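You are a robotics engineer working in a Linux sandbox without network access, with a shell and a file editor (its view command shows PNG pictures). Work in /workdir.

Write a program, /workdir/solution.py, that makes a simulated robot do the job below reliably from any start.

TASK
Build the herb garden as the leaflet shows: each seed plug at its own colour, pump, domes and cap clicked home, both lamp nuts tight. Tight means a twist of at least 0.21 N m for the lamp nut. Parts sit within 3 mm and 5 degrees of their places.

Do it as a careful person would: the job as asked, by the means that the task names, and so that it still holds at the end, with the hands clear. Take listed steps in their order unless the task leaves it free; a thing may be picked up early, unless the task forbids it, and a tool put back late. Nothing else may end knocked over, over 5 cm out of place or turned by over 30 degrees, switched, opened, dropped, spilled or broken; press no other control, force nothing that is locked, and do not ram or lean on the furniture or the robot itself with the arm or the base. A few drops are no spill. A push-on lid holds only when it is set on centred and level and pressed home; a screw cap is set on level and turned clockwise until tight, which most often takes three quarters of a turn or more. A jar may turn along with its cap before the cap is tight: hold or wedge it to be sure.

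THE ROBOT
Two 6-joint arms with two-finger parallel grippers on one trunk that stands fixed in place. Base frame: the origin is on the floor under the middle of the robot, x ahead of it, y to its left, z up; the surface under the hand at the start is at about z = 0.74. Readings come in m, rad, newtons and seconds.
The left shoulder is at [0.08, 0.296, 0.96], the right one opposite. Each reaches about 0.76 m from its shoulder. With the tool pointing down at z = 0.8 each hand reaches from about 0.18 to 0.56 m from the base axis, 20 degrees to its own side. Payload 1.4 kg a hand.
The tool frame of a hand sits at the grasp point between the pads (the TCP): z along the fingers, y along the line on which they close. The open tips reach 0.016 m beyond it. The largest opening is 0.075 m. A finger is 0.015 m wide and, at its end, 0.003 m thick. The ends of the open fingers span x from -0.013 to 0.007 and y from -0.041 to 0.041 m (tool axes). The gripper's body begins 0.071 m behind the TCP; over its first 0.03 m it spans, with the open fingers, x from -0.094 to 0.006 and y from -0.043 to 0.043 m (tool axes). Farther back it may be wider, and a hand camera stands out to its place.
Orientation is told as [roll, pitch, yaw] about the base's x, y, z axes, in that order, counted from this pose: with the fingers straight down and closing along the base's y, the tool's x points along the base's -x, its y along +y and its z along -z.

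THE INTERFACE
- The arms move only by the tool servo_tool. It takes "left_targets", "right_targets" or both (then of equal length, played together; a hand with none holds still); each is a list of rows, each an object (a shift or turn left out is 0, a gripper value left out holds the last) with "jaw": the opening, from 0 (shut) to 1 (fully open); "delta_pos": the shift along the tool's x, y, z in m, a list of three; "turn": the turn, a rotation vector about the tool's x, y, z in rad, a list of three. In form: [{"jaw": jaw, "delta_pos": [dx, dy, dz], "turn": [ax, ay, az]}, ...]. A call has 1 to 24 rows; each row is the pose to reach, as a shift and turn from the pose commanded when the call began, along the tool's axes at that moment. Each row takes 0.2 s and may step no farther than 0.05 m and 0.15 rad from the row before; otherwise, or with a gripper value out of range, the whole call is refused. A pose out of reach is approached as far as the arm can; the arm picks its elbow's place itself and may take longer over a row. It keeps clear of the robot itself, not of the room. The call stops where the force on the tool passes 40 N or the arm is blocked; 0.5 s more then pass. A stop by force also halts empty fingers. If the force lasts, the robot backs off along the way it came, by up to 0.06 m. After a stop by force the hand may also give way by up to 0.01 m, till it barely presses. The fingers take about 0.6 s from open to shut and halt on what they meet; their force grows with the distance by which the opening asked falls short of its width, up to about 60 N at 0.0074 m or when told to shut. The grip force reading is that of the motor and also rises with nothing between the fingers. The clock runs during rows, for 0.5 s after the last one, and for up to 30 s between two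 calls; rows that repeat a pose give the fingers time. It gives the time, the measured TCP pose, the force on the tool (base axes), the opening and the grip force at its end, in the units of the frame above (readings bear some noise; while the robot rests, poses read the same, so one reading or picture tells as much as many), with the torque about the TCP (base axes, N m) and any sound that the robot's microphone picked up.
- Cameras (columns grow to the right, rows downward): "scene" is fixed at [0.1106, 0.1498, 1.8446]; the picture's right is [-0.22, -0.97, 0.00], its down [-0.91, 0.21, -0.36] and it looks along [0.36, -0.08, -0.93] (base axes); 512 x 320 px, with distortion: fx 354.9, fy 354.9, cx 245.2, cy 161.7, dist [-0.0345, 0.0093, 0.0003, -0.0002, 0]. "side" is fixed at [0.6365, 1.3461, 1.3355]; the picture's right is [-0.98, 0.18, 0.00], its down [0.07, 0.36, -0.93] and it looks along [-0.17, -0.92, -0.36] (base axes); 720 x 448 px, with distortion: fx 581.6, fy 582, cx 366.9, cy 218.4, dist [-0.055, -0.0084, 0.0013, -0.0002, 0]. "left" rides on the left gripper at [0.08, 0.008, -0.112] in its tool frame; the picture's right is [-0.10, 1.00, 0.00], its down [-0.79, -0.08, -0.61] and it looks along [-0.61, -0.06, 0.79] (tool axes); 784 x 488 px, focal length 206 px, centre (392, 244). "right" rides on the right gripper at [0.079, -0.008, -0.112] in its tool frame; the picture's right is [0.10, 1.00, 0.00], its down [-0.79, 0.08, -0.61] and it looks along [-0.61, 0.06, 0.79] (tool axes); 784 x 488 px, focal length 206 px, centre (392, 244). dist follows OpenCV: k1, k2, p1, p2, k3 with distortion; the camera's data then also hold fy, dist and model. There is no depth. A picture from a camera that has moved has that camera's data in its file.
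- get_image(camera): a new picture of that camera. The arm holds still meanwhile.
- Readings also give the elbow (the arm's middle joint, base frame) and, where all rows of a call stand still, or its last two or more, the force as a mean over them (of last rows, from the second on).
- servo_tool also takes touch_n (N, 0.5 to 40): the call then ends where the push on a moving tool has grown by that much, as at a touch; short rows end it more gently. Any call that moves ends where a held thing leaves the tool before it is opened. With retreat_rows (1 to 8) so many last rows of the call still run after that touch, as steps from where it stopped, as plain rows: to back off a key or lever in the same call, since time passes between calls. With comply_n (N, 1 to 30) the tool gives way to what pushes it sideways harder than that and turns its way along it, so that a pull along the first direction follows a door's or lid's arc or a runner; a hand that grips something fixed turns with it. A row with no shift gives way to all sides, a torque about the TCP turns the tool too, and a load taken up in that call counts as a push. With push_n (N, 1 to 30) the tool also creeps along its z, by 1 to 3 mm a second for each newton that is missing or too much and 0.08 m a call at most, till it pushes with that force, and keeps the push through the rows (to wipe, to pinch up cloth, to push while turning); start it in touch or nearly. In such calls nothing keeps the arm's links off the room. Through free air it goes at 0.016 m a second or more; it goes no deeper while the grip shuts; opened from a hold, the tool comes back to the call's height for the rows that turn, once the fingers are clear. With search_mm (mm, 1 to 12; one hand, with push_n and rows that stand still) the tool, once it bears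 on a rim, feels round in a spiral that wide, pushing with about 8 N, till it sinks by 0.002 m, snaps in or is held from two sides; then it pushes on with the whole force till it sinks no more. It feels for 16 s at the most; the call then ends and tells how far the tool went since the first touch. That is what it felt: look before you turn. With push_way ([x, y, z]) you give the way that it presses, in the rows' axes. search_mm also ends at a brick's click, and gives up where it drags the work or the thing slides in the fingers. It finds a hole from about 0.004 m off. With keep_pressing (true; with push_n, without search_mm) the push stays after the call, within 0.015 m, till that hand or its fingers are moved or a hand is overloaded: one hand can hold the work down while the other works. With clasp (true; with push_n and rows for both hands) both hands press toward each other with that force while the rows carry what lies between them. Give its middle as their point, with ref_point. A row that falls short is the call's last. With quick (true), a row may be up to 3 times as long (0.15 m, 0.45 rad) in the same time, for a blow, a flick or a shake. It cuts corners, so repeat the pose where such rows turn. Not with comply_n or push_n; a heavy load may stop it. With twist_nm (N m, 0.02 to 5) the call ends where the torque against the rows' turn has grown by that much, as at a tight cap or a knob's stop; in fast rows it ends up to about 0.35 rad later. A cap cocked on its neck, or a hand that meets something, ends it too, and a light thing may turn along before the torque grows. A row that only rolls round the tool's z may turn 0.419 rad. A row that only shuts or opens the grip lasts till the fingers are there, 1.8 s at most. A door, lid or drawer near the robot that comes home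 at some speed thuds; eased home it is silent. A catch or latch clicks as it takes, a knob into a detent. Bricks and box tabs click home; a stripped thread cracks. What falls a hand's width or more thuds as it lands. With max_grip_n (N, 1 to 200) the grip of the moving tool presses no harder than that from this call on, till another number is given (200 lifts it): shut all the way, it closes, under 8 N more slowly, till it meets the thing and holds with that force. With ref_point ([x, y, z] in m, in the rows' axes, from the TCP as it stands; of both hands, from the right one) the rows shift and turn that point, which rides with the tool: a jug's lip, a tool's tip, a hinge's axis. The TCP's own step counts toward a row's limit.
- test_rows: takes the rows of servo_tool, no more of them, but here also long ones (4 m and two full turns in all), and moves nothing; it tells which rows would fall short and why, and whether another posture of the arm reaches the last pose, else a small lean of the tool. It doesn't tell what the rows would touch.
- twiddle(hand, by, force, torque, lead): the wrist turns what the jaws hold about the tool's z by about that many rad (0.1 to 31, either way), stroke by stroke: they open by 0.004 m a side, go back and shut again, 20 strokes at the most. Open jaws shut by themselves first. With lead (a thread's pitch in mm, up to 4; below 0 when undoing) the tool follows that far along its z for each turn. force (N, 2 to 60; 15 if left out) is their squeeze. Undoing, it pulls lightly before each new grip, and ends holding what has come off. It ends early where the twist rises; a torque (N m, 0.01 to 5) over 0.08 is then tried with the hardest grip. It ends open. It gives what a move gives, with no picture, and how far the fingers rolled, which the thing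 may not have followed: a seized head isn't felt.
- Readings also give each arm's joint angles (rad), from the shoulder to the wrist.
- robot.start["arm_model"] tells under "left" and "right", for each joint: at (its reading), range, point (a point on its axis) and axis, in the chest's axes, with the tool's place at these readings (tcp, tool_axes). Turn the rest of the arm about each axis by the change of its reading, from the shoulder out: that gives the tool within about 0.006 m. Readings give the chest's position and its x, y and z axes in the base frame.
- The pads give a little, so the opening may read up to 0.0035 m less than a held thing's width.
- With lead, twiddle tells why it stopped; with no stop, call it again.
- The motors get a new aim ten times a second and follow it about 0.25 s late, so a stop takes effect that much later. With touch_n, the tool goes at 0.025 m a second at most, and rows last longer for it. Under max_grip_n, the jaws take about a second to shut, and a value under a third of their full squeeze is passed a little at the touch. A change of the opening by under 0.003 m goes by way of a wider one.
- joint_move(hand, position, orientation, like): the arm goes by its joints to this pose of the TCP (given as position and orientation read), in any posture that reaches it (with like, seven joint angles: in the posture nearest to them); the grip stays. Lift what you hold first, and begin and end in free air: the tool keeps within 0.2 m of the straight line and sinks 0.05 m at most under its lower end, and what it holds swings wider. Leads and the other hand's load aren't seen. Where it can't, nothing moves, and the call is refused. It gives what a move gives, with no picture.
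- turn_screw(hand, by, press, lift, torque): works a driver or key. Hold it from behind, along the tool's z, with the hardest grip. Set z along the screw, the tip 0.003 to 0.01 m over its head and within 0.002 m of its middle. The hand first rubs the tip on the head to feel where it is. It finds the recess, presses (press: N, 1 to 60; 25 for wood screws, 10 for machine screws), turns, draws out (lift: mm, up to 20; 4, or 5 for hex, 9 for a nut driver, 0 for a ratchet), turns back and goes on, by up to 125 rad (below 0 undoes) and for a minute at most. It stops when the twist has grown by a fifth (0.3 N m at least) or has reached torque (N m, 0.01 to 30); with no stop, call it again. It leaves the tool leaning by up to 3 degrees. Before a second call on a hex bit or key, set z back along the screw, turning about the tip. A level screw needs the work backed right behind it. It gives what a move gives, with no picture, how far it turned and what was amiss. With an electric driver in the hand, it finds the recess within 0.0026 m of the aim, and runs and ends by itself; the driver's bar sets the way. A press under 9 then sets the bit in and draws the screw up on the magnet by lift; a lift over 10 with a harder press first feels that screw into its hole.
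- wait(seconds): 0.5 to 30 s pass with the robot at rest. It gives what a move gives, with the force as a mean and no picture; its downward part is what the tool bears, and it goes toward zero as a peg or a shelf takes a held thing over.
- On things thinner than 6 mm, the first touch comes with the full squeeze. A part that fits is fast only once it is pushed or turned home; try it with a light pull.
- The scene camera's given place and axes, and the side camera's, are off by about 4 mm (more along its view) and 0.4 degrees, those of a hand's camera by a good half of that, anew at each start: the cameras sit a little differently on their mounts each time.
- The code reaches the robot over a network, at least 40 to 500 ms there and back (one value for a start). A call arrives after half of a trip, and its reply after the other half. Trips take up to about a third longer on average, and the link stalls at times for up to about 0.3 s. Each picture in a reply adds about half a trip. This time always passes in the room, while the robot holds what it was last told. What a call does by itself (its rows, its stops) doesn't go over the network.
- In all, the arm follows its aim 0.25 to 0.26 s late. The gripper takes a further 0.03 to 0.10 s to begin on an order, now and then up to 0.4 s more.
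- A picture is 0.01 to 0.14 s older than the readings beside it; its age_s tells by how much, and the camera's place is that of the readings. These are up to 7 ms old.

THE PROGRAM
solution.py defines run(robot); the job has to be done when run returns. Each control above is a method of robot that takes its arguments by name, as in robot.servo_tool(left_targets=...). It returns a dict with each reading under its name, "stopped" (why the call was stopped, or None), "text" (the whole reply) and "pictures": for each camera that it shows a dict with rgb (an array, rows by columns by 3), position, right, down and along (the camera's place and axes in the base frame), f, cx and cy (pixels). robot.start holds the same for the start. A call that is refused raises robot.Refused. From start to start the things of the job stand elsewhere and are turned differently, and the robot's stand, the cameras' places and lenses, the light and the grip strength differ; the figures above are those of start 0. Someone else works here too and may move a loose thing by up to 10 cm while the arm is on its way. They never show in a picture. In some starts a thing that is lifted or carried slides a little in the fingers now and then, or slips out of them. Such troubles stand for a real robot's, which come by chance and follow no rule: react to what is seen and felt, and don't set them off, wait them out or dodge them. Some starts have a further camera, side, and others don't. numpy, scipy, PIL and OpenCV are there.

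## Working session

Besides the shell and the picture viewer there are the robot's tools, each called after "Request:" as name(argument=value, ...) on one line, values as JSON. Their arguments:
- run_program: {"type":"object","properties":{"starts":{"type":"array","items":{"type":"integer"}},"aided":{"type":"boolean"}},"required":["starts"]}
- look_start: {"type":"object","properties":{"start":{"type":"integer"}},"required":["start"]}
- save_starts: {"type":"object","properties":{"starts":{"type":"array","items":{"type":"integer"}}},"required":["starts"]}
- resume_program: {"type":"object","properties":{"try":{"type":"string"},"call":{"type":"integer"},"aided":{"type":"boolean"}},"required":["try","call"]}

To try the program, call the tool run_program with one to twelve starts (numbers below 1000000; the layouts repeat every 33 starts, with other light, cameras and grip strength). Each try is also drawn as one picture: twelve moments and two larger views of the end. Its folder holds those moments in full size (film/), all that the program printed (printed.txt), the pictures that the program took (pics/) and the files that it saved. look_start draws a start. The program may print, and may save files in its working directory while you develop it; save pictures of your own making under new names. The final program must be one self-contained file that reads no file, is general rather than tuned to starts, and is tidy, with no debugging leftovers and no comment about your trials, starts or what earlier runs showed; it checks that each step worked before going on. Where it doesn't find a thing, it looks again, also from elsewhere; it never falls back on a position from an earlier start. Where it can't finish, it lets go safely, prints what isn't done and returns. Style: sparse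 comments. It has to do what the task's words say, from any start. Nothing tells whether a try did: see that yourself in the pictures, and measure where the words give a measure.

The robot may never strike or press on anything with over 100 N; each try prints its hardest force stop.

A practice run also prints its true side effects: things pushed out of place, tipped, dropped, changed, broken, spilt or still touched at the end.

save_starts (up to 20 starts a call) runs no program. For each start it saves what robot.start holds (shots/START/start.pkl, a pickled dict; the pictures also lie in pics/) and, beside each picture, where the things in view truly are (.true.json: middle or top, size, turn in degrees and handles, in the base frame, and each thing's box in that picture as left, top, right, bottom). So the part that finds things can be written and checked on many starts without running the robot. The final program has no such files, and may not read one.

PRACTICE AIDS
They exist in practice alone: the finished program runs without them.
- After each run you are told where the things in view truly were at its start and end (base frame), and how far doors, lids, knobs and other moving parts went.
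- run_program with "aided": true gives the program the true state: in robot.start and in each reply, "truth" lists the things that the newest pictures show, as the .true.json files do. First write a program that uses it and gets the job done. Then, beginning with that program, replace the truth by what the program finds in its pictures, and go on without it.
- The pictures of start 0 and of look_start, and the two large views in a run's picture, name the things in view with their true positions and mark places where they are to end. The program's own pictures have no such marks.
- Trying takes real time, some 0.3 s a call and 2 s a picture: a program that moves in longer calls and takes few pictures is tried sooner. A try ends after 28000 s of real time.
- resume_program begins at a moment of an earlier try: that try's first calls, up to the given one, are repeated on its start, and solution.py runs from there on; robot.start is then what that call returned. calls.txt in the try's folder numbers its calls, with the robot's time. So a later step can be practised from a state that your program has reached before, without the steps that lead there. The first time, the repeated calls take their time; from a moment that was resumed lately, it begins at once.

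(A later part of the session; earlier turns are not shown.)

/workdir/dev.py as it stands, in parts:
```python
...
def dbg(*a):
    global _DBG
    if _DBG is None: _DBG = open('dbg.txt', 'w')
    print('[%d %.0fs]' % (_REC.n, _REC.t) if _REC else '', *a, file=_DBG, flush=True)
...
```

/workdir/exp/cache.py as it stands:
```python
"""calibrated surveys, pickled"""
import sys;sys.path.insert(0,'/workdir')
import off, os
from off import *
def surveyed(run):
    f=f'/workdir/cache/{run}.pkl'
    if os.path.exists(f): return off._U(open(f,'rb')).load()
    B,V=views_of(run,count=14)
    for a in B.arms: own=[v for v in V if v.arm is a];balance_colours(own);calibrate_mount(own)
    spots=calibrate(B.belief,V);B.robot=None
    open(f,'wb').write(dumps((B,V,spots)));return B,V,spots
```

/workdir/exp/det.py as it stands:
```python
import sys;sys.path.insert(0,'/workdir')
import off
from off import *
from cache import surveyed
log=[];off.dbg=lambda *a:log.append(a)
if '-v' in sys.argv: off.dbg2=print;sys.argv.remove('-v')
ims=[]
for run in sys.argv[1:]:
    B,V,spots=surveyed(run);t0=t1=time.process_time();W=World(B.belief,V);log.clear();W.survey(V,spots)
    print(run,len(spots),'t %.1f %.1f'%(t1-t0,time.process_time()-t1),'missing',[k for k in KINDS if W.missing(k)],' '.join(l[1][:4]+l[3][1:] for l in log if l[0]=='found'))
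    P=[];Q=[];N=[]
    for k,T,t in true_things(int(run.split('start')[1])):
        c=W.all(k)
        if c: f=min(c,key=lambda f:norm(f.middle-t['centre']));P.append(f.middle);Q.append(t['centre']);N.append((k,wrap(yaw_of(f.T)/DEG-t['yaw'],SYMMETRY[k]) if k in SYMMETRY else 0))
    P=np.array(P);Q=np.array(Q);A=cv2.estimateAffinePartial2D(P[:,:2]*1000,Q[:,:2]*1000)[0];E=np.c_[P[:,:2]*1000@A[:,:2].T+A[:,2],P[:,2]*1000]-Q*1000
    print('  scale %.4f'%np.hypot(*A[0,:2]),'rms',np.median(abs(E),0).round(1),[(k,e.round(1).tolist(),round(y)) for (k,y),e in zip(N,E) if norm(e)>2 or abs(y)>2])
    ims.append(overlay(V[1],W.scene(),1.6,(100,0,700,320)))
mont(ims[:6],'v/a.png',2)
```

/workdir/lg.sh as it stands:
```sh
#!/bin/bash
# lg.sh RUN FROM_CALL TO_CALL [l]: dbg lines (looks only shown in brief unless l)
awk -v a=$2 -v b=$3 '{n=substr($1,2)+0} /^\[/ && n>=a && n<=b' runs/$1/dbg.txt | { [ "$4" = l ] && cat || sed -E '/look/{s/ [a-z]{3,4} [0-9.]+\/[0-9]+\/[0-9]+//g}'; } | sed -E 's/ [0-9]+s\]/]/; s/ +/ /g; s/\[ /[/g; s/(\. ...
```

Request:
run_program(starts=[134,141,142,144,152,165,173,178,182,186,190])

```text
start 134: the program ran to its end; ended at 600 s after 394 calls; force stops 0; side effects: none; picture: runs/026_start134/film.png
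truly, at the start (base frame, m): garden tank middle [0.51, -0.02, 0.775], turned -90.0 degrees; pod deck middle [0.501, 0.261, 0.751], turned 5.0 degrees; pod basket middle [0.321, 0.374, 0.764], turned 76.0 degrees; basil seed plug middle [0.42, -0.275, 0.776], turned -90.0 degrees; pod basket middle [0.771, 0.351, 0.764], turned 36.0 degrees; thyme seed plug middle [0.464, -0.23, 0.77], turned 1.0 degrees; pod basket middle [0.64, 0.123, 0.764], turned -5.0 degrees; dill seed plug middle [0.658, -0.25, 0.77], turned 82.0 degrees; pod basket middle [0.431, 0.443, 0.764], turned -135.0 degrees; chive seed plug middle [0.365, -0.187, 0.77], turned 3.0 degrees; lamp bar middle [0.294, 0.002, 0.748], turned -89.0 degrees; lamp post middle [0.55, -0.481, 0.835], turned -84.0 degrees; lamp post middle [0.633, -0.471, 0.835], turned -84.0 degrees; water pump middle [0.388, 0.08, 0.758], turned -62.0 degrees; pod dome middle [0.356, -0.43, 0.758], turned 86.0 degrees; pod dome middle [0.396, -0.349, 0.758], turned -71.0 degrees
truly, at the end (base frame, m): garden tank middle [0.417, -0.002, 0.775], turned -90.0 degrees; pod deck middle [0.501, 0.261, 0.751], turned 5.0 degrees; pod basket middle [0.321, 0.374, 0.764], turned 76.0 degrees; basil seed plug middle [0.42, -0.275, 0.776], turned -90.0 degrees; pod basket middle [0.771, 0.351, 0.764], turned 36.0 degrees; thyme seed plug middle [0.464, -0.23, 0.77], turned 1.0 degrees; pod basket middle [0.64, 0.123, 0.764], turned -5.0 degrees; dill seed plug middle [0.658, -0.25, 0.77], turned 82.0 degrees; pod basket middle [0.431, 0.443, 0.764], turned -135.0 degrees; chive seed plug middle [0.41, -0.127, 0.976], turned 12.0 degrees; lamp bar middle [0.416, -0.003, 0.938], turned -90.0 degrees; lamp post middle [0.417,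 0.164, 0.867], turned 0.0 degrees; lamp post middle [0.417, -0.168, 0.867], turned -90.0 degrees; water pump middle [0.415, 0.109, 0.964], turned -151.0 degrees; pod dome middle [0.356, -0.43, 0.758], turned 86.0 degrees; pod dome middle [0.396, -0.349, 0.758], turned -71.0 degrees
ution.py", line 2251, in fit
    raise Mishap(f'the place of the {kind} cannot be reached')
<run_path>.Mishap: the place of the nut cannot be reached

start 141: the program ran to its end; ended at 1006 s after 634 calls; force stops 1, the hardest at 40 N; side effects: none; picture: runs/026_start141/film.png
truly, at the start (base frame, m): garden tank middle [0.526, 0.053, 0.775], turned -93.0 degrees; pod deck middle [0.385, 0.377, 0.751], turned 3.0 degrees; pod basket middle [0.268, 0.511, 0.764], turned -148.0 degrees; basil seed plug middle [0.417, -0.037, 0.77], turned 118.0 degrees; pod basket middle [0.71, 0.368, 0.764], turned -144.0 degrees; thyme seed plug middle [0.43, -0.175, 0.776], turned -90.0 degrees; pod basket middle [0.458, 0.602, 0.764], turned -93.0 degrees; dill seed plug middle [0.547, -0.172, 0.776], turned -14.0 degrees; pod basket middle [0.415, 0.498, 0.764], turned 14.0 degrees; chive seed plug middle [0.31, -0.175, 0.776], turned -90.0 degrees; lamp bar middle [0.253, 0.059, 0.748], turned -83.0 degrees; lamp post middle [0.411, -0.354, 0.835], turned -97.0 degrees; lamp post middle [0.494, -0.364, 0.835], turned -97.0 degrees; water pump middle [0.365, 0.237, 0.758], turned 22.0 degrees; pod dome middle [0.252, -0.281, 0.758], turned 120.0 degrees; pod dome middle [0.33, -0.334, 0.758], turned -98.0 degrees
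truly, at the end (base frame, m): garden tank middle [0.35, -0.022, 0.8], turned -45.0 degrees; pod deck middle [0.385, 0.377, 0.751], turned 3.0 degrees; pod basket middle [0.268, 0.511, 0.764], turned -148.0 degrees; basil seed plug middle [0.614, -0.065, 0.752], turned -176.0 degrees; pod basket middle [0.71, 0.368, 0.764], turned -144.0 degrees; thyme seed plug middle [0.43, -0.256, 0.77], turned -100.0 degrees; pod basket middle [0.458, 0.602, 0.764], turned -93.0 degrees; dill seed plug middle [0.54, -0.211, 0.776], turned -14.0 degrees; pod basket middle [0.415, 0.498, 0.764], turned 14.0 degrees; chive seed plug middle [0.303, -0.212, 0.776], turned -91.0 degrees; lamp bar middle [0.495, 0.116, 0.779], turned -55.0 degrees; lamp post middle [0.33, 0.208, 0.757], turned 33.0 degrees; lamp post middle [0.535, -0.073, 0.797], turned -46.0 degrees; water pump middle [0.345, 0.26, 0.758], turned -31.0 degrees; pod dome middle [0.252, -0.281, 0.758], turned 120.0 degrees; pod dome middle [0.33, -0.334, 0.758], turned -98.0 degrees
ution.py", line 2251, in fit
    raise Mishap(f'the place of the {kind} cannot be reached')
<run_path>.Mishap: the place of the nut cannot be reached

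start 142: the program ran to its end; ended at 332 s after 177 calls; force stops 0; side effects: none; picture: runs/026_start142/film.png
truly, at the start (base frame, m): garden tank middle [0.547, 0.045, 0.775], turned -86.0 degrees; pod deck middle [0.52, 0.337, 0.751], turned -8.0 degrees; pod basket middle [0.578, 0.532, 0.764], turned -51.0 degrees; basil seed plug middle [0.478, -0.178, 0.77], turned 129.0 degrees; pod basket middle [0.38, 0.51, 0.764], turned -70.0 degrees; thyme seed plug middle [0.545, -0.231, 0.776], turned -88.0 degrees; pod basket middle [0.498, 0.464, 0.764], turned 171.0 degrees; dill seed plug middle [0.674, -0.088, 0.77], turned 8.0 degrees; pod basket middle [0.734, 0.425, 0.764], turned -160.0 degrees; chive seed plug middle [0.379, -0.24, 0.776], turned 63.0 degrees; lamp bar middle [0.358, 0.02, 0.748], turned 90.0 degrees; lamp post middle [0.431, -0.413, 0.835], turned -97.0 degrees; lamp post middle [0.514, -0.424, 0.835], turned -97.0 degrees; water pump middle [0.429, 0.163, 0.758], turned -67.0 degrees; pod dome middle [0.405, -0.331, 0.758], turned -105.0 degrees; pod dome middle [0.489, -0.34, 0.758], turned 84.0 degrees
truly, at the end (base frame, m): garden tank middle [0.547, 0.045, 0.775], turned -86.0 degrees; pod deck middle [0.52, 0.337, 0.751], turned -8.0 degrees; pod basket middle [0.578, 0.532, 0.764], turned -51.0 degrees; basil seed plug middle [0.334, -0.466, 0.77], turned 68.0 degrees; pod basket middle [0.38, 0.51, 0.764], turned -70.0 degrees; thyme seed plug middle [0.545, -0.231, 0.776], turned -88.0 degrees; pod basket middle [0.498, 0.464, 0.764], turned 171.0 degrees; dill seed plug middle [0.674, -0.088, 0.77], turned 8.0 degrees; pod basket middle [0.734, 0.425, 0.764], turned -160.0 degrees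; chive seed plug middle [0.379, -0.24, 0.776], turned 63.0 degrees; lamp bar middle [0.358, 0.02, 0.748], turned 90.0 degrees; lamp post middle [0.431, -0.413, 0.835], turned -97.0 degrees; lamp post middle [0.514, -0.424, 0.835], turned -97.0 degrees; water pump middle [0.36, 0.14, 0.774], turned -119.0 degrees; pod dome middle [0.405, -0.331, 0.758], turned -105.0 degrees; pod dome middle [0.489, -0.34, 0.758], turned 84.0 degrees
lution.py", line 1652, in plan
    raise Mishap(f'the {kind} cannot be gripped where it is')
<run_path>.Mishap: the cap cannot be gripped where it is

start 144: the program ran to its end; ended at 817 s after 541 calls; force stops 0; side effects: none; picture: runs/026_start144/film.png
truly, at the start (base frame, m): garden tank middle [0.495, -0.042, 0.775], turned -96.0 degrees; pod deck middle [0.395, 0.215, 0.751], turned 0.0 degrees; pod basket middle [0.292, 0.352, 0.764], turned -73.0 degrees; basil seed plug middle [0.38, -0.192, 0.77], turned 111.0 degrees; pod basket middle [0.635, 0.376, 0.764], turned 66.0 degrees; thyme seed plug middle [0.482, -0.274, 0.77], turned 16.0 degrees; pod basket middle [0.642, 0.294, 0.764], turned -47.0 degrees; dill seed plug middle [0.626, -0.313, 0.77], turned -34.0 degrees; pod basket middle [0.541, 0.357, 0.764], turned 35.0 degrees; chive seed plug middle [0.325, -0.229, 0.77], turned 108.0 degrees; lamp bar middle [0.244, -0.084, 0.748], turned -93.0 degrees; lamp post middle [0.414, -0.51, 0.835], turned -111.0 degrees; lamp post middle [0.492, -0.54, 0.835], turned -111.0 degrees; water pump middle [0.369, 0.062, 0.758], turned -7.0 degrees; pod dome middle [0.274, -0.396, 0.758], turned -134.0 degrees; pod dome middle [0.343, -0.398, 0.758], turned -101.0 degrees
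truly, at the end (base frame, m): garden tank middle [0.415, -0.04, 0.775], turned -84.0 degrees; pod deck middle [0.395, 0.215, 0.751], turned 0.0 degrees; pod basket middle [0.292, 0.352, 0.764], turned -73.0 degrees; basil seed plug middle [0.625, -0.008, 0.752], turned -143.0 degrees; pod basket middle [0.635, 0.376, 0.764], turned 66.0 degrees; thyme seed plug middle [0.482, -0.274, 0.77], turned 16.0 degrees; pod basket middle [0.642, 0.294, 0.764], turned -47.0 degrees; dill seed plug middle [0.626, -0.313, 0.77], turned -34.0 degrees; pod basket middle [0.541, 0.357, 0.764], turned 35.0 degrees; chive seed plug middle [0.325, -0.229, 0.77], turned 108.0 degrees; lamp bar middle [0.449, -0.044, 0.946], turned -94.0 degrees; lamp post middle [0.43, 0.124, 0.886], turned 7.0 degrees; lamp post middle [0.436, -0.206, 0.868], turned -84.0 degrees; water pump middle [0.576, 0.022, 0.758], turned -55.0 degrees; pod dome middle [0.274, -0.396, 0.758], turned -134.0 degrees; pod dome middle [0.343, -0.398, 0.758], turned -101.0 degrees
ution.py", line 2251, in fit
    raise Mishap(f'the place of the {kind} cannot be reached')
<run_path>.Mishap: the place of the nut cannot be reached

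start 152: the program ran to its end; ended at 396 s after 256 calls; force stops 0; side effects: none; picture: runs/026_start152/film.png
truly, at the start (base frame, m): garden tank middle [0.535, 0.004, 0.775], turned 89.0 degrees; pod deck middle [0.5, 0.282, 0.751], turned 6.0 degrees; pod basket middle [0.255, 0.542, 0.764], turned 5.0 degrees; basil seed plug middle [0.338, -0.235, 0.776], turned -88.0 degrees; pod basket middle [0.439, 0.439, 0.764], turned -105.0 degrees; thyme seed plug middle [0.366, -0.044, 0.77], turned -52.0 degrees; pod basket middle [0.464, 0.518, 0.764], turned 163.0 degrees; dill seed plug middle [0.602, -0.237, 0.77], turned -18.0 degrees; pod basket middle [0.257, 0.325, 0.764], turned 38.0 degrees; chive seed plug middle [0.265, -0.201, 0.77], turned 18.0 degrees; lamp bar middle [0.251, 0.033, 0.748], turned -91.0 degrees; lamp post middle [0.45, -0.398, 0.835], turned -122.0 degrees; lamp post middle [0.522, -0.442, 0.835], turned -122.0 degrees; water pump middle [0.348, 0.136, 0.758], turned 25.0 degrees; pod dome middle [0.333, -0.426, 0.758], turned 160.0 degrees; pod dome middle [0.347, -0.35, 0.758], turned 56.0 degrees
truly, at the end (base frame, m): garden tank middle [0.535, 0.004, 0.775], turned 89.0 degrees; pod deck middle [0.5, 0.282, 0.751], turned 6.0 degrees; pod basket middle [0.255, 0.542, 0.764], turned 5.0 degrees; basil seed plug middle [0.338, -0.24, 0.776], turned -89.0 degrees; pod basket middle [0.439, 0.439, 0.764], turned -105.0 degrees; thyme seed plug middle [0.246, -0.042, 0.786], turned -62.0 degrees; pod basket middle [0.464, 0.518, 0.764], turned 163.0 degrees; dill seed plug middle [0.602, -0.237, 0.77], turned -18.0 degrees; pod basket middle [0.257, 0.325, 0.764], turned 38.0 degrees; chive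 seed plug middle [0.265, -0.201, 0.77], turned 18.0 degrees; lamp bar middle [0.251, 0.033, 0.748], turned -91.0 degrees; lamp post middle [0.45, -0.398, 0.835], turned -122.0 degrees; lamp post middle [0.522, -0.442, 0.835], turned -122.0 degrees; water pump middle [0.251, 0.083, 0.774], turned 0.0 degrees; pod dome middle [0.333, -0.426, 0.758], turned 160.0 degrees; pod dome middle [0.347, -0.35, 0.758], turned 56.0 degrees
on.py", line 1712, in confirm
    raise Mishap(f'the {thing.kind} is not where it should be')
<run_path>.Mishap: the basket is not where it should be

start 165: the program ran to its end; ended at 849 s after 549 calls; force stops 0; side effects: none; picture: runs/026_start165/film.png
truly, at the start (base frame, m): garden tank middle [0.56, 0.069, 0.775], turned -77.0 degrees; pod deck middle [0.442, 0.366, 0.751], turned 3.0 degrees; pod basket middle [0.606, 0.493, 0.764], turned 143.0 degrees; basil seed plug middle [0.423, -0.076, 0.77], turned 12.0 degrees; pod basket middle [0.477, 0.553, 0.764], turned 85.0 degrees; thyme seed plug middle [0.496, -0.166, 0.776], turned -90.0 degrees; pod basket middle [0.729, 0.317, 0.764], turned -17.0 degrees; dill seed plug middle [0.664, -0.163, 0.751], turned 77.0 degrees; pod basket middle [0.349, 0.539, 0.764], turned 40.0 degrees; chive seed plug middle [0.376, -0.167, 0.776], turned -90.0 degrees; lamp bar middle [0.316, 0.063, 0.748], turned -94.0 degrees; lamp post middle [0.571, -0.322, 0.835], turned -117.0 degrees; lamp post middle [0.646, -0.36, 0.835], turned -117.0 degrees; water pump middle [0.391, 0.247, 0.758], turned 167.0 degrees; pod dome middle [0.324, -0.245, 0.758], turned 64.0 degrees; pod dome middle [0.408, -0.262, 0.758], turned -93.0 degrees
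truly, at the end (base frame, m): garden tank middle [0.438, 0.022, 0.775], turned -93.0 degrees; pod deck middle [0.437, 0.022, 0.813], turned -93.0 degrees; pod basket middle [0.439, 0.08, 0.795], turned 97.0 degrees; basil seed plug middle [0.441, 0.14, 0.805], turned 68.0 degrees; pod basket middle [0.43, -0.096, 0.795], turned 16.0 degrees; thyme seed plug middle [0.439, 0.08, 0.805], turned -75.0 degrees; pod basket middle [0.442, 0.14, 0.795], turned -54.0 degrees; dill seed plug middle [0.434, -0.035, 0.805], turned 48.0 degrees; pod basket middle [0.433, -0.036, 0.795], turned -43.0 degrees; chive seed plug middle [0.43, -0.097, 0.805], turned -83.0 degrees; lamp bar middle [0.316, 0.063, 0.748], turned -94.0 degrees; lamp post middle [0.571, -0.322, 0.835], turned -117.0 degrees; lamp post middle [0.646, -0.36, 0.835], turned -117.0 degrees; water pump middle [0.438, 0.022, 0.766], turned 87.0 degrees; pod dome middle [0.433, -0.036, 0.829], turned 71.0 degrees; pod dome middle [0.439, 0.08, 0.829], turned -53.0 degrees

start 173: the program ran to its end; ended at 1044 s after 632 calls; force stops 0; side effects: none; picture: runs/026_start173/film.png
truly, at the start (base frame, m): garden tank middle [0.534, 0.012, 0.775], turned -100.0 degrees; pod deck middle [0.381, 0.295, 0.751], turned -2.0 degrees; pod basket middle [0.279, 0.5, 0.764], turned -110.0 degrees; basil seed plug middle [0.375, -0.138, 0.77], turned 160.0 degrees; pod basket middle [0.471, 0.407, 0.764], turned 71.0 degrees; thyme seed plug middle [0.437, -0.224, 0.776], turned -90.0 degrees; pod basket middle [0.406, 0.428, 0.764], turned -82.0 degrees; dill seed plug middle [0.547, -0.247, 0.776], turned -60.0 degrees; pod basket middle [0.389, 0.497, 0.764], turned 50.0 degrees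; chive seed plug middle [0.259, -0.281, 0.751], turned 0.0 degrees; lamp bar middle [0.241, 0.01, 0.748], turned -91.0 degrees; lamp post middle [0.352, -0.425, 0.835], turned -67.0 degrees; lamp post middle [0.43, -0.393, 0.835], turned -67.0 degrees; water pump middle [0.325, 0.158, 0.758], turned 43.0 degrees; pod dome middle [0.262, -0.332, 0.758], turned -112.0 degrees; pod dome middle [0.332, -0.306, 0.758], turned -100.0 degrees
truly, at the end (base frame, m): garden tank middle [0.41, 0.005, 0.775], turned -89.0 degrees; pod deck middle [0.381, 0.295, 0.751], turned -2.0 degrees; pod basket middle [0.279, 0.5, 0.764], turned -110.0 degrees; basil seed plug middle [0.24, -0.063, 0.786], turned 179.0 degrees; pod basket middle [0.471, 0.407, 0.764], turned 71.0 degrees; thyme seed plug middle [0.438, -0.224, 0.776], turned -90.0 degrees; pod basket middle [0.406, 0.428, 0.764], turned -82.0 degrees; dill seed plug middle [0.548, -0.248, 0.776], turned -60.0 degrees; pod basket middle [0.389, 0.497, 0.764], turned 50.0 degrees; chive seed plug middle [0.259, -0.281, 0.751], turned 0.0 degrees; lamp bar middle [0.241, 0.01, 0.748], turned -91.0 degrees; lamp post middle [0.352, -0.425, 0.835], turned -67.0 degrees; lamp post middle [0.43, -0.393, 0.835], turned -67.0 degrees; water pump middle [0.39, 0.051, 0.767], turned -37.0 degrees; pod dome middle [0.262, -0.332, 0.758], turned -112.0 degrees; pod dome middle [0.332, -0.306, 0.758], turned -100.0 degrees
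ution.py", line 1652, in plan
    raise Mishap(f'the {kind} cannot be gripped where it is')
<run_path>.Mishap: the pump cannot be gripped where it is

start 178: the program ran to its end; ended at 294 s after 162 calls; force stops 0; side effects: none; picture: runs/026_start178/film.png
truly, at the start (base frame, m): garden tank middle [0.543, -0.027, 0.775], turned -87.0 degrees; pod deck middle [0.398, 0.247, 0.751], turned 6.0 degrees; pod basket middle [0.509, 0.377, 0.764], turned 5.0 degrees; basil seed plug middle [0.365, -0.147, 0.77], turned -100.0 degrees; pod basket middle [0.438, 0.512, 0.764], turned -123.0 degrees; thyme seed plug middle [0.48, -0.275, 0.776], turned -90.0 degrees; pod basket middle [0.688, 0.423, 0.764], turned -125.0 degrees; dill seed plug middle [0.596, -0.232, 0.771], turned -155.0 degrees; pod basket middle [0.425, 0.414, 0.764], turned -126.0 degrees; chive seed plug middle [0.36, -0.275, 0.776], turned -90.0 degrees; lamp bar middle [0.303, -0.039, 0.748], turned -91.0 degrees; lamp post middle [0.389, -0.483, 0.835], turned -86.0 degrees; lamp post middle [0.473, -0.477, 0.835], turned -86.0 degrees; water pump middle [0.409, 0.078, 0.758], turned 95.0 degrees; pod dome middle [0.305, -0.446, 0.758], turned 105.0 degrees; pod dome middle [0.402, -0.348, 0.758], turned -164.0 degrees
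truly, at the end (base frame, m): garden tank middle [0.543, -0.027, 0.775], turned -87.0 degrees; pod deck middle [0.398, 0.247, 0.751], turned 6.0 degrees; pod basket middle [0.509, 0.377, 0.764], turned 5.0 degrees; basil seed plug middle [0.298, -0.132, 0.786], turned -90.0 degrees; pod basket middle [0.438, 0.512, 0.764], turned -123.0 degrees; thyme seed plug middle [0.48, -0.275, 0.776], turned -90.0 degrees; pod basket middle [0.688, 0.423, 0.764], turned -125.0 degrees; dill seed plug middle [0.596, -0.232, 0.771], turned -155.0 degrees; pod basket middle [0.425, 0.414, 0.764], turned -126.0 degrees; chive seed plug middle [0.36, -0.275, 0.776], turned -90.0 degrees; lamp bar middle [0.303, -0.039, 0.748], turned -91.0 degrees; lamp post middle [0.389, -0.483, 0.835], turned -86.0 degrees; lamp post middle [0.473, -0.477, 0.835], turned -86.0 degrees; water pump middle [0.409, 0.078, 0.758], turned 95.0 degrees; pod dome middle [0.305, -0.446, 0.758], turned 105.0 degrees; pod dome middle [0.402, -0.348, 0.758], turned -164.0 degrees
ution.py", line 1652, in plan
    raise Mishap(f'the {kind} cannot be gripped where it is')
<run_path>.Mishap: the dill cannot be gripped where it is

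start 182: the program ran to its end; ended at 1138 s after 650 calls; force stops 0; side effects: none; picture: runs/026_start182/film.png
truly, at the start (base frame, m): garden tank middle [0.638, 0.0, 0.775], turned -91.0 degrees; pod deck middle [0.627, 0.32, 0.751], turned 7.0 degrees; pod basket middle [0.466, 0.159, 0.764], turned 84.0 degrees; basil seed plug middle [0.47, -0.275, 0.776], turned -90.0 degrees; pod basket middle [0.353, 0.445, 0.764], turned -67.0 degrees; thyme seed plug middle [0.53, -0.275, 0.776], turned -90.0 degrees; pod basket middle [0.415, 0.316, 0.764], turned 48.0 degrees; dill seed plug middle [0.731, -0.297, 0.77], turned -65.0 degrees; pod basket middle [0.499, 0.459, 0.764], turned -117.0 degrees; chive seed plug middle [0.377, -0.187, 0.77], turned 32.0 degrees; lamp bar middle [0.362, 0.039, 0.748], turned -82.0 degrees; lamp post middle [0.519, -0.455, 0.835], turned -86.0 degrees; lamp post middle [0.602, -0.448, 0.835], turned -86.0 degrees; water pump middle [0.445, 0.1, 0.758], turned -90.0 degrees; pod dome middle [0.372, -0.407, 0.758], turned 143.0 degrees; pod dome middle [0.485, -0.36, 0.758], turned -125.0 degrees
truly, at the end (base frame, m): garden tank middle [0.5, -0.026, 0.775], turned -88.0 degrees; pod deck middle [0.499, -0.027, 0.813], turned -88.0 degrees; pod basket middle [0.493, 0.091, 0.795], turned 88.0 degrees; basil seed plug middle [0.494, 0.09, 0.805], turned -51.0 degrees; pod basket middle [0.502, -0.146, 0.795], turned -145.0 degrees; thyme seed plug middle [0.496, 0.031, 0.805], turned -46.0 degrees; pod basket middle [0.496, 0.031, 0.795], turned 11.0 degrees; dill seed plug middle [0.5, -0.085, 0.805], turned -43.0 degrees; pod basket middle [0.5, -0.086, 0.795], turned 169.0 degrees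; chive seed plug middle [0.502, -0.146, 0.805], turned 36.0 degrees; lamp bar middle [0.362, 0.039, 0.748], turned -82.0 degrees; lamp post middle [0.519, -0.455, 0.835], turned -86.0 degrees; lamp post middle [0.602, -0.448, 0.835], turned -86.0 degrees; water pump middle [0.5, -0.026, 0.766], turned -88.0 degrees; pod dome middle [0.502, -0.146, 0.829], turned -164.0 degrees; pod dome middle [0.493, 0.091, 0.829], turned -51.0 degrees

start 186: the program ran to its end; ended at 1367 s after 744 calls; force stops 0; side effects: none; picture: runs/026_start186/film.png
truly, at the start (base frame, m): garden tank middle [0.538, -0.018, 0.775], turned -100.0 degrees; pod deck middle [0.436, 0.263, 0.751], turned 0.0 degrees; pod basket middle [0.293, 0.404, 0.764], turned -65.0 degrees; basil seed plug middle [0.304, -0.333, 0.77], turned 102.0 degrees; pod basket middle [0.568, 0.461, 0.764], turned 97.0 degrees; thyme seed plug middle [0.633, -0.319, 0.77], turned 98.0 degrees; pod basket middle [0.45, 0.432, 0.764], turned 58.0 degrees; dill seed plug middle [0.6, -0.207, 0.752], turned -145.0 degrees; pod basket middle [0.638, 0.274, 0.764], turned 111.0 degrees; chive seed plug middle [0.315, -0.283, 0.776], turned 32.0 degrees; lamp bar middle [0.315, -0.028, 0.748], turned -90.0 degrees; lamp post middle [0.415, -0.484, 0.835], turned -82.0 degrees; lamp post middle [0.499, -0.472, 0.835], turned -82.0 degrees; water pump middle [0.405, 0.168, 0.758], turned -113.0 degrees; pod dome middle [0.314, -0.46, 0.758], turned -158.0 degrees; pod dome middle [0.364, -0.392, 0.758], turned -52.0 degrees
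truly, at the end (base frame, m): garden tank middle [0.435, 0.007, 0.775], turned -89.0 degrees; pod deck middle [0.435, 0.007, 0.813], turned -89.0 degrees; pod basket middle [0.435, 0.066, 0.795], turned -150.0 degrees; basil seed plug middle [0.436, 0.125, 0.805], turned -157.0 degrees; pod basket middle [0.437, -0.112, 0.795], turned 36.0 degrees; thyme seed plug middle [0.436, 0.065, 0.805], turned 147.0 degrees; pod basket middle [0.436, -0.051, 0.795], turned -1.0 degrees; dill seed plug middle [0.6, -0.207, 0.752], turned -145.0 degrees; pod basket middle [0.435, 0.125, 0.795], turned 83.0 degrees; chive seed plug middle [0.316, -0.272, 0.776], turned 31.0 degrees; lamp bar middle [0.315, -0.028, 0.748], turned -90.0 degrees; lamp post middle [0.415, -0.484, 0.835], turned -82.0 degrees; lamp post middle [0.499, -0.472, 0.835], turned -82.0 degrees; water pump middle [0.435, 0.007, 0.766], turned -89.0 degrees; pod dome middle [0.314, -0.46, 0.758], turned -158.0 degrees; pod dome middle [0.364, -0.392, 0.758], turned -52.0 degrees
ution.py", line 1652, in plan
    raise Mishap(f'the {kind} cannot be gripped where it is')
<run_path>.Mishap: the dill cannot be gripped where it is

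start 190: the program ran to its end; ended at 1228 s after 827 calls; force stops 0; side effects: none; picture: runs/026_start190/film.png
truly, at the start (base frame, m): garden tank middle [0.594, -0.048, 0.775], turned -92.0 degrees; pod deck middle [0.748, 0.304, 0.751], turned 2.0 degrees; pod basket middle [0.562, 0.302, 0.764], turned 177.0 degrees; basil seed plug middle [0.357, -0.247, 0.77], turned 15.0 degrees; pod basket middle [0.574, 0.411, 0.764], turned 51.0 degrees; thyme seed plug middle [0.53, -0.325, 0.776], turned -90.0 degrees; pod basket middle [0.414, 0.238, 0.764], turned -17.0 degrees; dill seed plug middle [0.511, -0.267, 0.77], turned -55.0 degrees; pod basket middle [0.468, 0.36, 0.764], turned -2.0 degrees; chive seed plug middle [0.309, -0.315, 0.77], turned 75.0 degrees; lamp bar middle [0.342, -0.029, 0.748], turned -93.0 degrees; lamp post middle [0.515, -0.515, 0.835], turned -79.0 degrees; lamp post middle [0.598, -0.5, 0.835], turned -79.0 degrees; water pump middle [0.455, 0.033, 0.758], turned 83.0 degrees; pod dome middle [0.39, -0.433, 0.758], turned 150.0 degrees; pod dome middle [0.484, -0.406, 0.758], turned -36.0 degrees
truly, at the end (base frame, m): garden tank middle [0.472, 0.002, 0.775], turned -90.0 degrees; pod deck middle [0.472, 0.001, 0.813], turned -90.0 degrees; pod basket middle [0.471, 0.059, 0.795], turned 141.0 degrees; basil seed plug middle [0.471, 0.118, 0.805], turned 45.0 degrees; pod basket middle [0.473, -0.117, 0.795], turned -8.0 degrees; thyme seed plug middle [0.47, 0.058, 0.805], turned -54.0 degrees; pod basket middle [0.471, 0.119, 0.795], turned -42.0 degrees; dill seed plug middle [0.472, -0.057, 0.805], turned -29.0 degrees; pod basket middle [0.473, -0.057, 0.795], turned -52.0 degrees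; chive seed plug middle [0.473, -0.117, 0.805], turned 117.0 degrees; lamp bar middle [0.342, -0.029, 0.748], turned -93.0 degrees; lamp post middle [0.515, -0.515, 0.835], turned -79.0 degrees; lamp post middle [0.598, -0.5, 0.835], turned -79.0 degrees; water pump middle [0.472, 0.002, 0.766], turned 90.0 degrees; pod dome middle [0.473, -0.057, 0.829], turned -146.0 degrees; pod dome middle [0.471, 0.059, 0.829], turned 31.0 degrees
```

```bash
cd /workdir; cat > mis.sh <<'E'
#!/bin/bash
# mis.sh RUNGLOB: mishaps, gone/found after the survey, stops
for r in runs/$1; do echo "== $r $(tail -1 $r/dbg.txt | cut -c1-30)"; awk '/SAVED survey/{f=1} f' $r/dbg.txt | grep -E "MISHAP|gone|found|>>.*(stop|heard|reach)" | grep -v "heard: snap" | sed -E 's/ [0-9]+s\]/]/; s/ +/ /g; s/(\.[0-9][0-9][0-9])[0-9]+/\1/g' | cut -c1-${3:-110} | head -${2:-14}; done
E
chmod +x mis.sh; ./mis.sh "026_*" 12
```

```text
== runs/026_start134 [394 600s] cpu 112.998660871
[68] MISHAP tank within reach the nut cannot be gripped where it is
[272] gone chive
[272] gone pump
[272] MISHAP nut 1 the place of the nut cannot be reached
[296] MISHAP nut 1 the place of the nut cannot be reached
[320] MISHAP nut 1 the place of the nut cannot be reached
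[344] MISHAP nut 1 the place of the nut cannot be reached
[368] MISHAP nut 1 the place of the nut cannot be reached
[392] MISHAP nut 1 the place of the nut cannot be reached
== runs/026_start141 [634 1006s] cpu 103.909123599
[149] gone pump
[149] gone dill
[149] found dill [ 0.538 -0.21 0.746] 0.64 0
[149] found pump [0.358 0.211 0.74 ] 0.59 1
[149] found chive [ 0.3 -0.211 0.746] 0.43 0
[279] gone basil
[279] gone cap
[498] MISHAP in hand a part cannot be lined up with its place
[501] MISHAP in hand the nut cannot be brought there in this grip
[504] MISHAP in hand the nut cannot be brought there in this grip
[505] MISHAP nut 1 the nut cannot be brought there in this grip
[508] >> heard: thud, thud | stopped in row 13 (left hand): the force on the tool passed its limit at 40 N (th
== runs/026_start142 [177 331s] cpu 35.002730295
[55] MISHAP tank within reach the cap cannot be gripped where it is
[79] MISHAP tank within reach the cap cannot be gripped where it is
[103] MISHAP tank within reach the cap cannot be gripped where it is
[127] MISHAP tank within reach the cap cannot be gripped where it is
[151] MISHAP tank within reach the cap cannot be gripped where it is
[175] MISHAP tank within reach the cap cannot be gripped where it is
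== runs/026_start144 [541 817s] cpu 71.380284347
[38] MISHAP tank within reach the pump is not where it should be
[62] gone pump
[62] found pump [0.396 0.126 0.74 ] 0.61 0
[230] MISHAP lamp bar the bar is not where it should be
[256] found bar [ 0.243 -0.084 0.738] 0.74 0
[315] gone basil
[315] gone pump
[315] found pump [0.377 0.196 0.747] 0.34 0
[370] MISHAP in hand a part cannot be lined up with its place
[408] MISHAP in hand a part cannot be lined up with its place
[411] MISHAP in hand the nut cannot be brought there in this grip
[412] MISHAP nut 1 the nut cannot be brought there in this grip
== runs/026_start152 [256 395s] cpu 46.998210436
[78] MISHAP in hand the nut met something on its way down
[85] MISHAP in hand the nut met something on its way down
[92] MISHAP in hand the nut met something on its way down
[93] MISHAP tank within reach the nut met something on its way down
[146] MISHAP tank within reach the nut cannot be gripped where it is
[173] MISHAP tank within reach the basket is not where it should be
[200] MISHAP tank within reach the basket is not where it should be
[227] MISHAP tank within reach the basket is not where it should be
[254] MISHAP tank within reach the basket is not where it should be
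== runs/026_start165 [549 848s] cpu 51.261622924
[446] MISHAP in hand the dome met something on its way down
[453] MISHAP in hand the dome met something on its way down
[460] MISHAP in hand the dome met something on its way down
[461] MISHAP chive dome the dome met something on its way down
== runs/026_start173 [632 1044s] cpu 74.058164791
[44] >> stopped in row 8 (left hand): the held thing left the tool; the commanded pose is now the measured one
[44] MISHAP in hand a move was stopped
[45] MISHAP tank within reach a move was stopped
[70] found pump [0.313 0.151 0.739] 0.60 0
[133] MISHAP tank within reach the fingers did not close on the tank
[204] MISHAP pump the fingers did not close on the pump
[247] MISHAP in hand the pump met something on its way down
[283] MISHAP in hand the pump met something on its way down
[306] MISHAP in hand the pump met something on its way down
[320] MISHAP in hand the pump met something on its way down
[321] MISHAP pump the pump met something on its way down
[372] found pump [ 0.49 -0.478 0.74 ] 0.47 0
== runs/026_start178 [162 294s] cpu 42.653861149
[40] MISHAP tank within reach a pose is out of reach
[64] MISHAP tank within reach the dill cannot be gripped where it is
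[88] MISHAP tank within reach the dill cannot be gripped where it is
[112] MISHAP tank within reach the dill cannot be gripped where it is
[136] MISHAP tank within reach the dill cannot be gripped where it is
[160] MISHAP tank within reach the dill cannot be gripped where it is
== runs/026_start182 [650 1138s] cpu 48.112328934
== runs/026_start186 [744 1367s] cpu 77.127271197
[105] MISHAP in hand the nut met something on its way down
[112] MISHAP in hand the nut met something on its way down
[119] MISHAP in hand the nut met something on its way down
[120] MISHAP tank within reach the nut met something on its way down
[179] MISHAP in hand the nut met something on its way down
[186] MISHAP in hand the nut met something on its way down
[193] MISHAP in hand the nut met something on its way down
[194] MISHAP tank within reach the nut met something on its way down
[246] found dill [ 0.595 -0.247 0.75 ] 0.48 87
[260] MISHAP in hand the nut met something on its way down
[267] MISHAP in hand the nut met something on its way down
[274] MISHAP in hand the nut met something on its way down
== runs/026_start190 [827 1228s] cpu 64.025423262
[63] MISHAP in hand the cap met something on its way down
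[70] MISHAP in hand the cap met something on its way down
[77] MISHAP in hand the cap met something on its way down
[78] MISHAP tank within reach the cap met something on its way down
[212] MISHAP in hand the tank is not where it should be
[377] MISHAP in hand a part does not go into its place
[382] MISHAP in hand the tank is not where it should be
[383] MISHAP deck the tank is not where it should be
[738] MISHAP in hand the dome did not click home
[739] MISHAP chive dome the dome did not click home
```

```bash
cd /workdir && ./lg.sh 026_start152 66 112; ./lg.sh 026_start190 50 64; ./lg.sh 026_start186 93 106
```

```text
[67] look l CAP 0.95/86/7
[67] pick nut right lean 10 cost 1.9 [0.36 -0.14 0.74 ]
[70] look r NUT 0.92/75/1
[71] approach [0.66 0.46 0.18]
[72] gripped nut [-2.49]
[74] look r NUT 0.95/47/1
[74] in hand [2.21 0.08 -0.12 0.06 -0.04 -0.04]
[74] set down nut [0.42 -0.24 0.74 ]
[76] look r NUT 0.93/46/0
[77] approach [-1.03 2.92 -17.82]
[78] approach [-1.38 3.12 -17.79]
[78] MISHAP in hand the nut met something on its way down
[81] look r NUT 0.94/47/0
[81] set down nut [0.42 -0.24 0.74 ]
[83] look r NUT 0.86/45/0
[84] approach [-0.65 -0.85 -18.58]
[85] approach [-0.38 -1.25 -18.26]
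[85] MISHAP in hand the nut met something on its way down
[88] look r NUT 0.93/47/0
[88] set down nut [0.42 -0.24 0.74 ]
[90] look r NUT 0.89/46/0
[91] approach [-0.96 -0.24 -17.86]
[92] approach [-1.31 -0.14 -17.39]
[92] MISHAP in hand the nut met something on its way down
[93] MISHAP tank within reach the nut met something on its way down
[95] set down nut [0.43 -0.22 0.74 ]
[97] look r NUT 0.90/43/0
[98] approach [0.31 0.42 -18.30]
[99] approach [0.14 0.79 -17.91]
[99] set down nut [0.42 -0.18 0.74 ]
[101] look r NUT 0.84/46/0
[102] approach [-0.90 -0.71 -1.23]
[105] look r NUT 0.84/72/1
[52] look r CAP 0.95/92/1
[53] approach [1.45 -1.16 0.5 ]
[54] approach [0.91 2.01 0.02]
[55] approach [-1.49 -1.76 0.06]
[56] approach [0.59 1.05 0.11]
[57] gripped cap [-1.39]
[59] look r CAP 0.92/73/0
[59] in hand [0.86 0.05 -0.11 0.13 -0.6 -0.07]
[59] set down cap [0.41 -0.31 0.74 ]
[61] look r CAP 0.82/70/0
[62] approach [-0.10 1.49 -18.24]
[63] approach [-0.54 0.74 -17.64]
[63] MISHAP in hand the cap met something on its way down
[93] approach [2.44 1.46 -0.48]
[94] approach [2.94 1.38 -0.47]
[95] approach [3.11 0.71 -0.79 ]
[96] approach [3.29 0.17 -0.77]
[97] approach [2.04 1.60 -0.77]
[99] gripped nut [-2.3]
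[101] look r NUT 0.87/43/1
[101] in hand [2.12 0.00 -1.39 0.29 0.66 -0.10]
[101] set down nut [0.39 -0.25 0.74 ]
[103] look r NUT 0.93/50/0
[104] approach [-3.56 0.12 -18.77]
[105] approach [-4.44 0.55 -18.13]
[105] MISHAP in hand the nut met something on its way down
```

```bash
cd /workdir && for r in runs/026_*; do echo $r $(awk '/SAVED survey/{exit} /found/{printf "%s%s ", substr($4,1,4), $(NF-1)}' $r/dbg.txt); done; grep -h "TOUR" runs/026_*/dbg.txt | sed 's/.*TOUR//' | sort | uniq -c
```

```text
runs/026_start134 deck0.65 bar0.76 tank0.68 rack0.47 stan0.56 dome0.89 dome0.88 dome0.88 dome0.87 cap0.73 nut0.72 bask0.68 bask0.67 chiv0.59 dill0.59 nut0.57 pump0.57 basi0.55 thym0.51 bask0.57 bask0.50
runs/026_start141 deck0.68 bar0.69 tank0.67 rack0.51 stan0.63 dome0.90 dome0.87 dome0.87 dome0.79 nut0.69 nut0.63 basi0.63 pump0.61 bask0.61 bask0.59 bask0.59 cap0.59 dill0.57 thym0.49 bask0.31
runs/026_start142 deck0.69 bar0.72 tank0.70 rack0.44 stan0.62 dome0.90 dome0.88 dome0.85 dome0.77 nut0.72 nut0.71 pump0.70 cap0.66 chiv0.65 thym0.62 basi0.61 bask0.60 dill0.59 bask0.55 bask0.55 bask0.44
runs/026_start144 deck0.60 bar0.73 tank0.68 rack0.49 stan0.65 dome0.90 dome0.89 dome0.87 cap0.77 dome0.75 nut0.65 nut0.61 dill0.61 basi0.60 pump0.60 bask0.60 bask0.58 thym0.56 bask0.56 bask0.55 chiv0.51
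runs/026_start152 deck0.66 bar0.64 tank0.66 rack0.44 stan0.53 dome0.88 dome0.86 dome0.85 dome0.83 cap0.73 nut0.66 nut0.65 pump0.64 thym0.61 dill0.57 basi0.44 bask0.58 bask0.48 bask0.45 bask0.63 chiv0.39
runs/026_start165 deck0.66 bar0.71 tank0.68 rack0.52 stan0.64 dome0.87 dome0.84 dome0.83 dome0.83 cap0.73 pump0.68 bask0.67 nut0.63 nut0.60 bask0.57 basi0.56 bask0.55 thym0.53 bask0.51 chiv0.44 dill0.59
runs/026_start173 deck0.64 bar0.74 tank0.70 rack0.54 stan0.60 dome0.87 dome0.85 dome0.83 cap0.72 dome0.65 nut0.65 nut0.63 pump0.63 bask0.62 bask0.61 dill0.60 basi0.57 bask0.54 thym0.51 chiv0.63 bask0.39
runs/026_start178 deck0.64 bar0.76 tank0.70 rack0.48 stan0.63 dome0.90 dome0.87 dome0.86 dome0.81 cap0.78 nut0.73 nut0.70 pump0.69 basi0.63 bask0.60 thym0.59 bask0.59 bask0.57 chiv0.50 bask0.38 dill0.36
runs/026_start182 deck0.66 bar0.75 tank0.68 rack0.49 stan0.61 dome0.89 dome0.86 dome0.83 nut0.71 nut0.71 dome0.71 cap0.69 chiv0.61 bask0.60 pump0.58 thym0.57 bask0.56 bask0.53 basi0.52 dill0.52 bask0.51
runs/026_start186 deck0.66 bar0.78 tank0.65 rack0.48 stan0.62 dome0.89 dome0.88 dome0.86 cap0.77 pump0.73 dome0.72 nut0.69 nut0.69 thym0.67 bask0.60 bask0.59 bask0.57 bask0.50 chiv0.43 basi0.35
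runs/026_start190 deck0.58 bar0.68 tank0.68 rack0.46 stan0.60 dome0.88 dome0.88 dome0.80 cap0.76 nut0.71 nut0.70 pump0.65 bask0.60 dill0.58 basi0.57 bask0.56 bask0.56 bask0.52 dome0.52 chiv0.42 thym0.47
      1  missing ['basil']
      6  missing ['cap', 'basil']
      1  missing ['dill']
      6  missing ['pump', 'chive']
     44  missing []
```

```bash
cd /workdir && timeout 200 python exp/det.py -v 026_start152 026_start190 2>&1 | grep -E "rack|026_" | head -50
```

```text
rack [ 0.38  -0.235] 0.42183188
    rack [ 0.3809 -0.2415  0.7381] support 0.53 alike 0.69 amount 437
rack [ 0.44 -0.23] 0.35571933
    rack [ 0.4394 -0.2394  0.7382] support 0.49 alike 0.75 amount 451
rack [ 0.32  -0.235] 0.3319356
    rack [ 0.3194 -0.2326  0.738 ] support 0.51 alike 0.73 amount 408
rack [ 0.47 -0.14] 0.29348853
rack [ 0.47  -0.085] 0.2625972
rack [ 0.47 -0.04] 0.2520804
    rack [ 0.5008 -0.0456  0.7381] support 0.47 alike 0.20 amount 460
rack [ 0.305 -0.16 ] 0.2509401
rack [0.85  0.405] 0.24760911
    rack [0.8755 0.4062 0.7306] support 0.68 alike 0.69 amount 430
rack [ 0.47  -0.015] 0.24368235
    rack [ 0.5035 -0.0426  0.7334] support 0.54 alike 0.22 amount 402
rack [ 0.365 -0.145] 0.24340898
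    rack [ 0.3846 -0.1195  0.7404] support 0.38 alike 0.65 amount 512
rack [0.475 0.01 ] 0.24267837
rack [0.845 0.34 ] 0.24253474
    rack [0.8757 0.3677 0.7291] support 0.70 alike 0.72 amount 415
rack [ 0.47 -0.2 ] 0.24193574
rack [0.475 0.075] 0.24120921
rack [ 0.41 -0.17] 0.2389962
    rack [ 0.4011 -0.1983  0.7401] support 0.30 alike 0.67 amount 444
rack [0.475 0.035] 0.23557879
rack [ 0.465 -0.26 ] 0.23200281
    rack [ 0.4533 -0.2638  0.7368] support 0.37 alike 0.79 amount 568
rack [0.845 0.365] 0.23111212
    rack [0.8753 0.3883 0.7301] support 0.71 alike 0.72 amount 420
rack [ 0.26  -0.235] 0.22992408
    rack [ 0.2606 -0.2341  0.7386] support 0.45 alike 0.68 amount 350
rack [ 0.33  -0.215] 0.22946414
    rack [ 0.3303 -0.2175  0.7389] support 0.31 alike 0.63 amount 474
026_start152 4524 t 0.0 22.7 missing [] deck.66 bar.64 tank.66 rack.44 stan.52 dome.88 dome.86 dome.85 dome.83 cap.73 nut.67 nut.66 pump.63 thym.62 dill.57 basi.45 bask.46 bask.49 bask.40 chiv.39 bask.35
rack [ 0.49 -0.33] 0.59635293
    rack [ 0.4894 -0.33    0.7412] support 0.68 alike 0.73 amount 436
rack [ 0.55 -0.33] 0.4335155
    rack [ 0.5497 -0.33    0.7403] support 0.56 alike 0.78 amount 412
rack [ 0.43 -0.33] 0.43178096
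    rack [ 0.4385 -0.3295  0.7412] support 0.52 alike 0.67 amount 472
rack [ 0.485 -0.31 ] 0.32283127
    rack [ 0.4834 -0.3107  0.7424] support 0.33 alike 0.62 amount 404
rack [ 0.355 -0.165] 0.3166268
rack [ 0.525 -0.27 ] 0.31340256
rack [ 0.33  -0.065] 0.31152573
rack [ 0.69  -0.155] 0.31053883
    rack [ 0.6739 -0.1274  0.7379] support 0.85 alike 0.74 amount 194
rack [0.335 0.   ] 0.30984643
rack [ 0.37 -0.33] 0.30072445
    rack [ 0.3695 -0.3288  0.7418] support 0.42 alike 0.50 amount 524
```

```bash
cd /workdir && ./lg.sh 026_start141 279 510 | cut -c1-110 | awk '!/line up|look/ || NR%6==0' | head -120
```

```text
[279] gone basil
[279] gone cap
[279] TOUR missing ['cap', 'basil']
[279] in seat [-405.10 -58.87 -206.00] [-0.56 0.51 ]
[279] pick nut left lean 10 cost 1.8 [0.34 0.57 0.74 ]
[282] look l NUT 0.93/79/1
[283] approach [1.21 0.55 0.31]
[284] gripped nut [-2.99]
[286] in hand [0.72 -0.04 0.67 0.00 0.37 0.01 ]
[289] approach [0.19 0.47 2.52]
[291] sunk -3.3
[292] sunk -3.6
[294] line up seen [-2.22 1.46] turn -0.00 tilt [-0.02 0.06] height 4.2
[299] line up [-0.13 0.77] turn -0.00 tilt [-0.48 0.42] height 4.3
[301] sunk -1.5
[302] sunk -1.9
[304] line up seen [0.48 0.95] turn -0.00 tilt [-0.37 0.00] height 2.6
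[307] sunk -2.7
[308] sunk -2.5
[310] look l POST 0.83/26/1 NUT 0.90/46/0
[315] line up [-1.28 1.45] turn -0.00 tilt [-0.37 -0.12] height 2.8
[321] line up [-0.44 1.40] turn -0.00 tilt [-0.42 0.15] height 3.0
[326] line up [-0.86 1.65] turn -0.00 tilt [-0.39 0.04] height 3.3
[330] line up seen [-1.12 1.12] turn -0.00 tilt [-0.33 -0.07] height 3.1
[331] sunk -2.5
[332] sunk -2.5
[336] line up [0.01 1.96] turn -0.00 tilt [-0.34 0.20] height 2.9
[342] line up [0.61 2.15 ] turn -0.00 tilt [-0.46 0.23] height 3.0
[347] line up seen [0.22 1.88] turn -0.00 tilt [-0.36 0.06] height 3.2
[353] line up [0.09 1.33] turn -0.00 tilt [-0.32 0.13] height 3.3
[355] sunk -2.6
[356] sunk -2.5
[358] line up seen [-0.69 -0.10] turn -0.00 tilt [-0.06 -0.13] height 3.3
[359] sunk -2.9
[360] sunk -2.8
[364] line up [1.74 -0.16] turn -0.00 tilt [-0.29 0.03] height 3.5
[370] line up [1.59 0.23] turn -0.00 tilt [-0.21 0.05] height 3.4
[376] line up [1.27 -0.59] turn -0.00 tilt [-0.25 -0.00] height 3.4
[380] sunk -3.2
[381] sunk -3.0
[386] line up [-1.77 1.01] turn -0.00 tilt [-0.87 0.30] height 3.7
[392] line up [-1.24 1.99] turn -0.00 tilt [-0.93 0.26] height 3.7
[398] line up [-1.70 0.79 ] turn -0.00 tilt [-0.83 0.43] height 3.8
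[404] line up [-1.08 1.93] turn -0.00 tilt [-0.86 0.45] height 3.8
[409] line up [-1.25 0.93] turn -0.00 tilt [-0.72 0.29 ] height 4.3
[413] sunk -3.4
[414] sunk -3.3
[417] sunk -3.9
[418] sunk -3.7
[420] look l POST 0.89/21/0 NUT 0.92/50/0
[425] line up [-0.21 0.6 ] turn -0.00 tilt [-1.01 0.50] height 3.9
[430] line up [0.33 0.65] turn -0.00 tilt [-1.29 0.54] height 3.6
[432] sunk -3.8
[433] sunk -3.9
[435] line up seen [-4.08 0.60] turn -0.00 tilt [-1.86 0.82] height 4.0
[441] line up [-1.72 1.27] turn -0.00 tilt [-2.31 1.02 ] height 4.1
[447] line up [-2.09 0.13] turn -0.00 tilt [-2.34 1.03] height 4.0
[452] line up seen [-2.45 0.40] turn -0.00 tilt [-2.11 0.95] height 4.2
[456] line up seen [-2.02 0.23] turn -0.00 tilt [-2.08 0.91] height 4.3
[459] sunk -3.9
[460] sunk -3.7
[462] look l POST 0.85/20/0 NUT 0.92/48/0
[465] sunk -3.7
[466] sunk -3.6
[472] line up [-1.46 2.83 ] turn -0.00 tilt [-2.65 1.56] height 4.3
[478] line up [-1.19 3.13] turn -0.00 tilt [-2.76 1.63] height 4.0
[484] line up [-0.53 3.18] turn -0.00 tilt [-2.82 1.80] height 4.0
[490] line up [-0.52 2.71] turn -0.00 tilt [-2.86 1.82] height 4.3
[495] line up [-0.72 2.66 ] turn -0.00 tilt [-2.54 1.76 ] height 4.3
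[498] MISHAP in hand a part cannot be lined up with its place
[501] MISHAP in hand the nut cannot be brought there in this grip
[504] look l NUT 0.90/48/0
[504] MISHAP in hand the nut cannot be brought there in this grip
[505] MISHAP nut 1 the nut cannot be brought there in this grip
[507] set down nut [0.43 0.25 0.74 ]
[507] tight route -0.00 25
[508] >> heard: thud, thud | stopped in row 13 (left hand): the force on the tool passed its limit at 40 N (th
[508] set down nut [0.47 0.25 0.74 ]
[510] sought nut 0.08 0.86 [1.41 -0.86 10.60 0.75 1.08 0.00]
```

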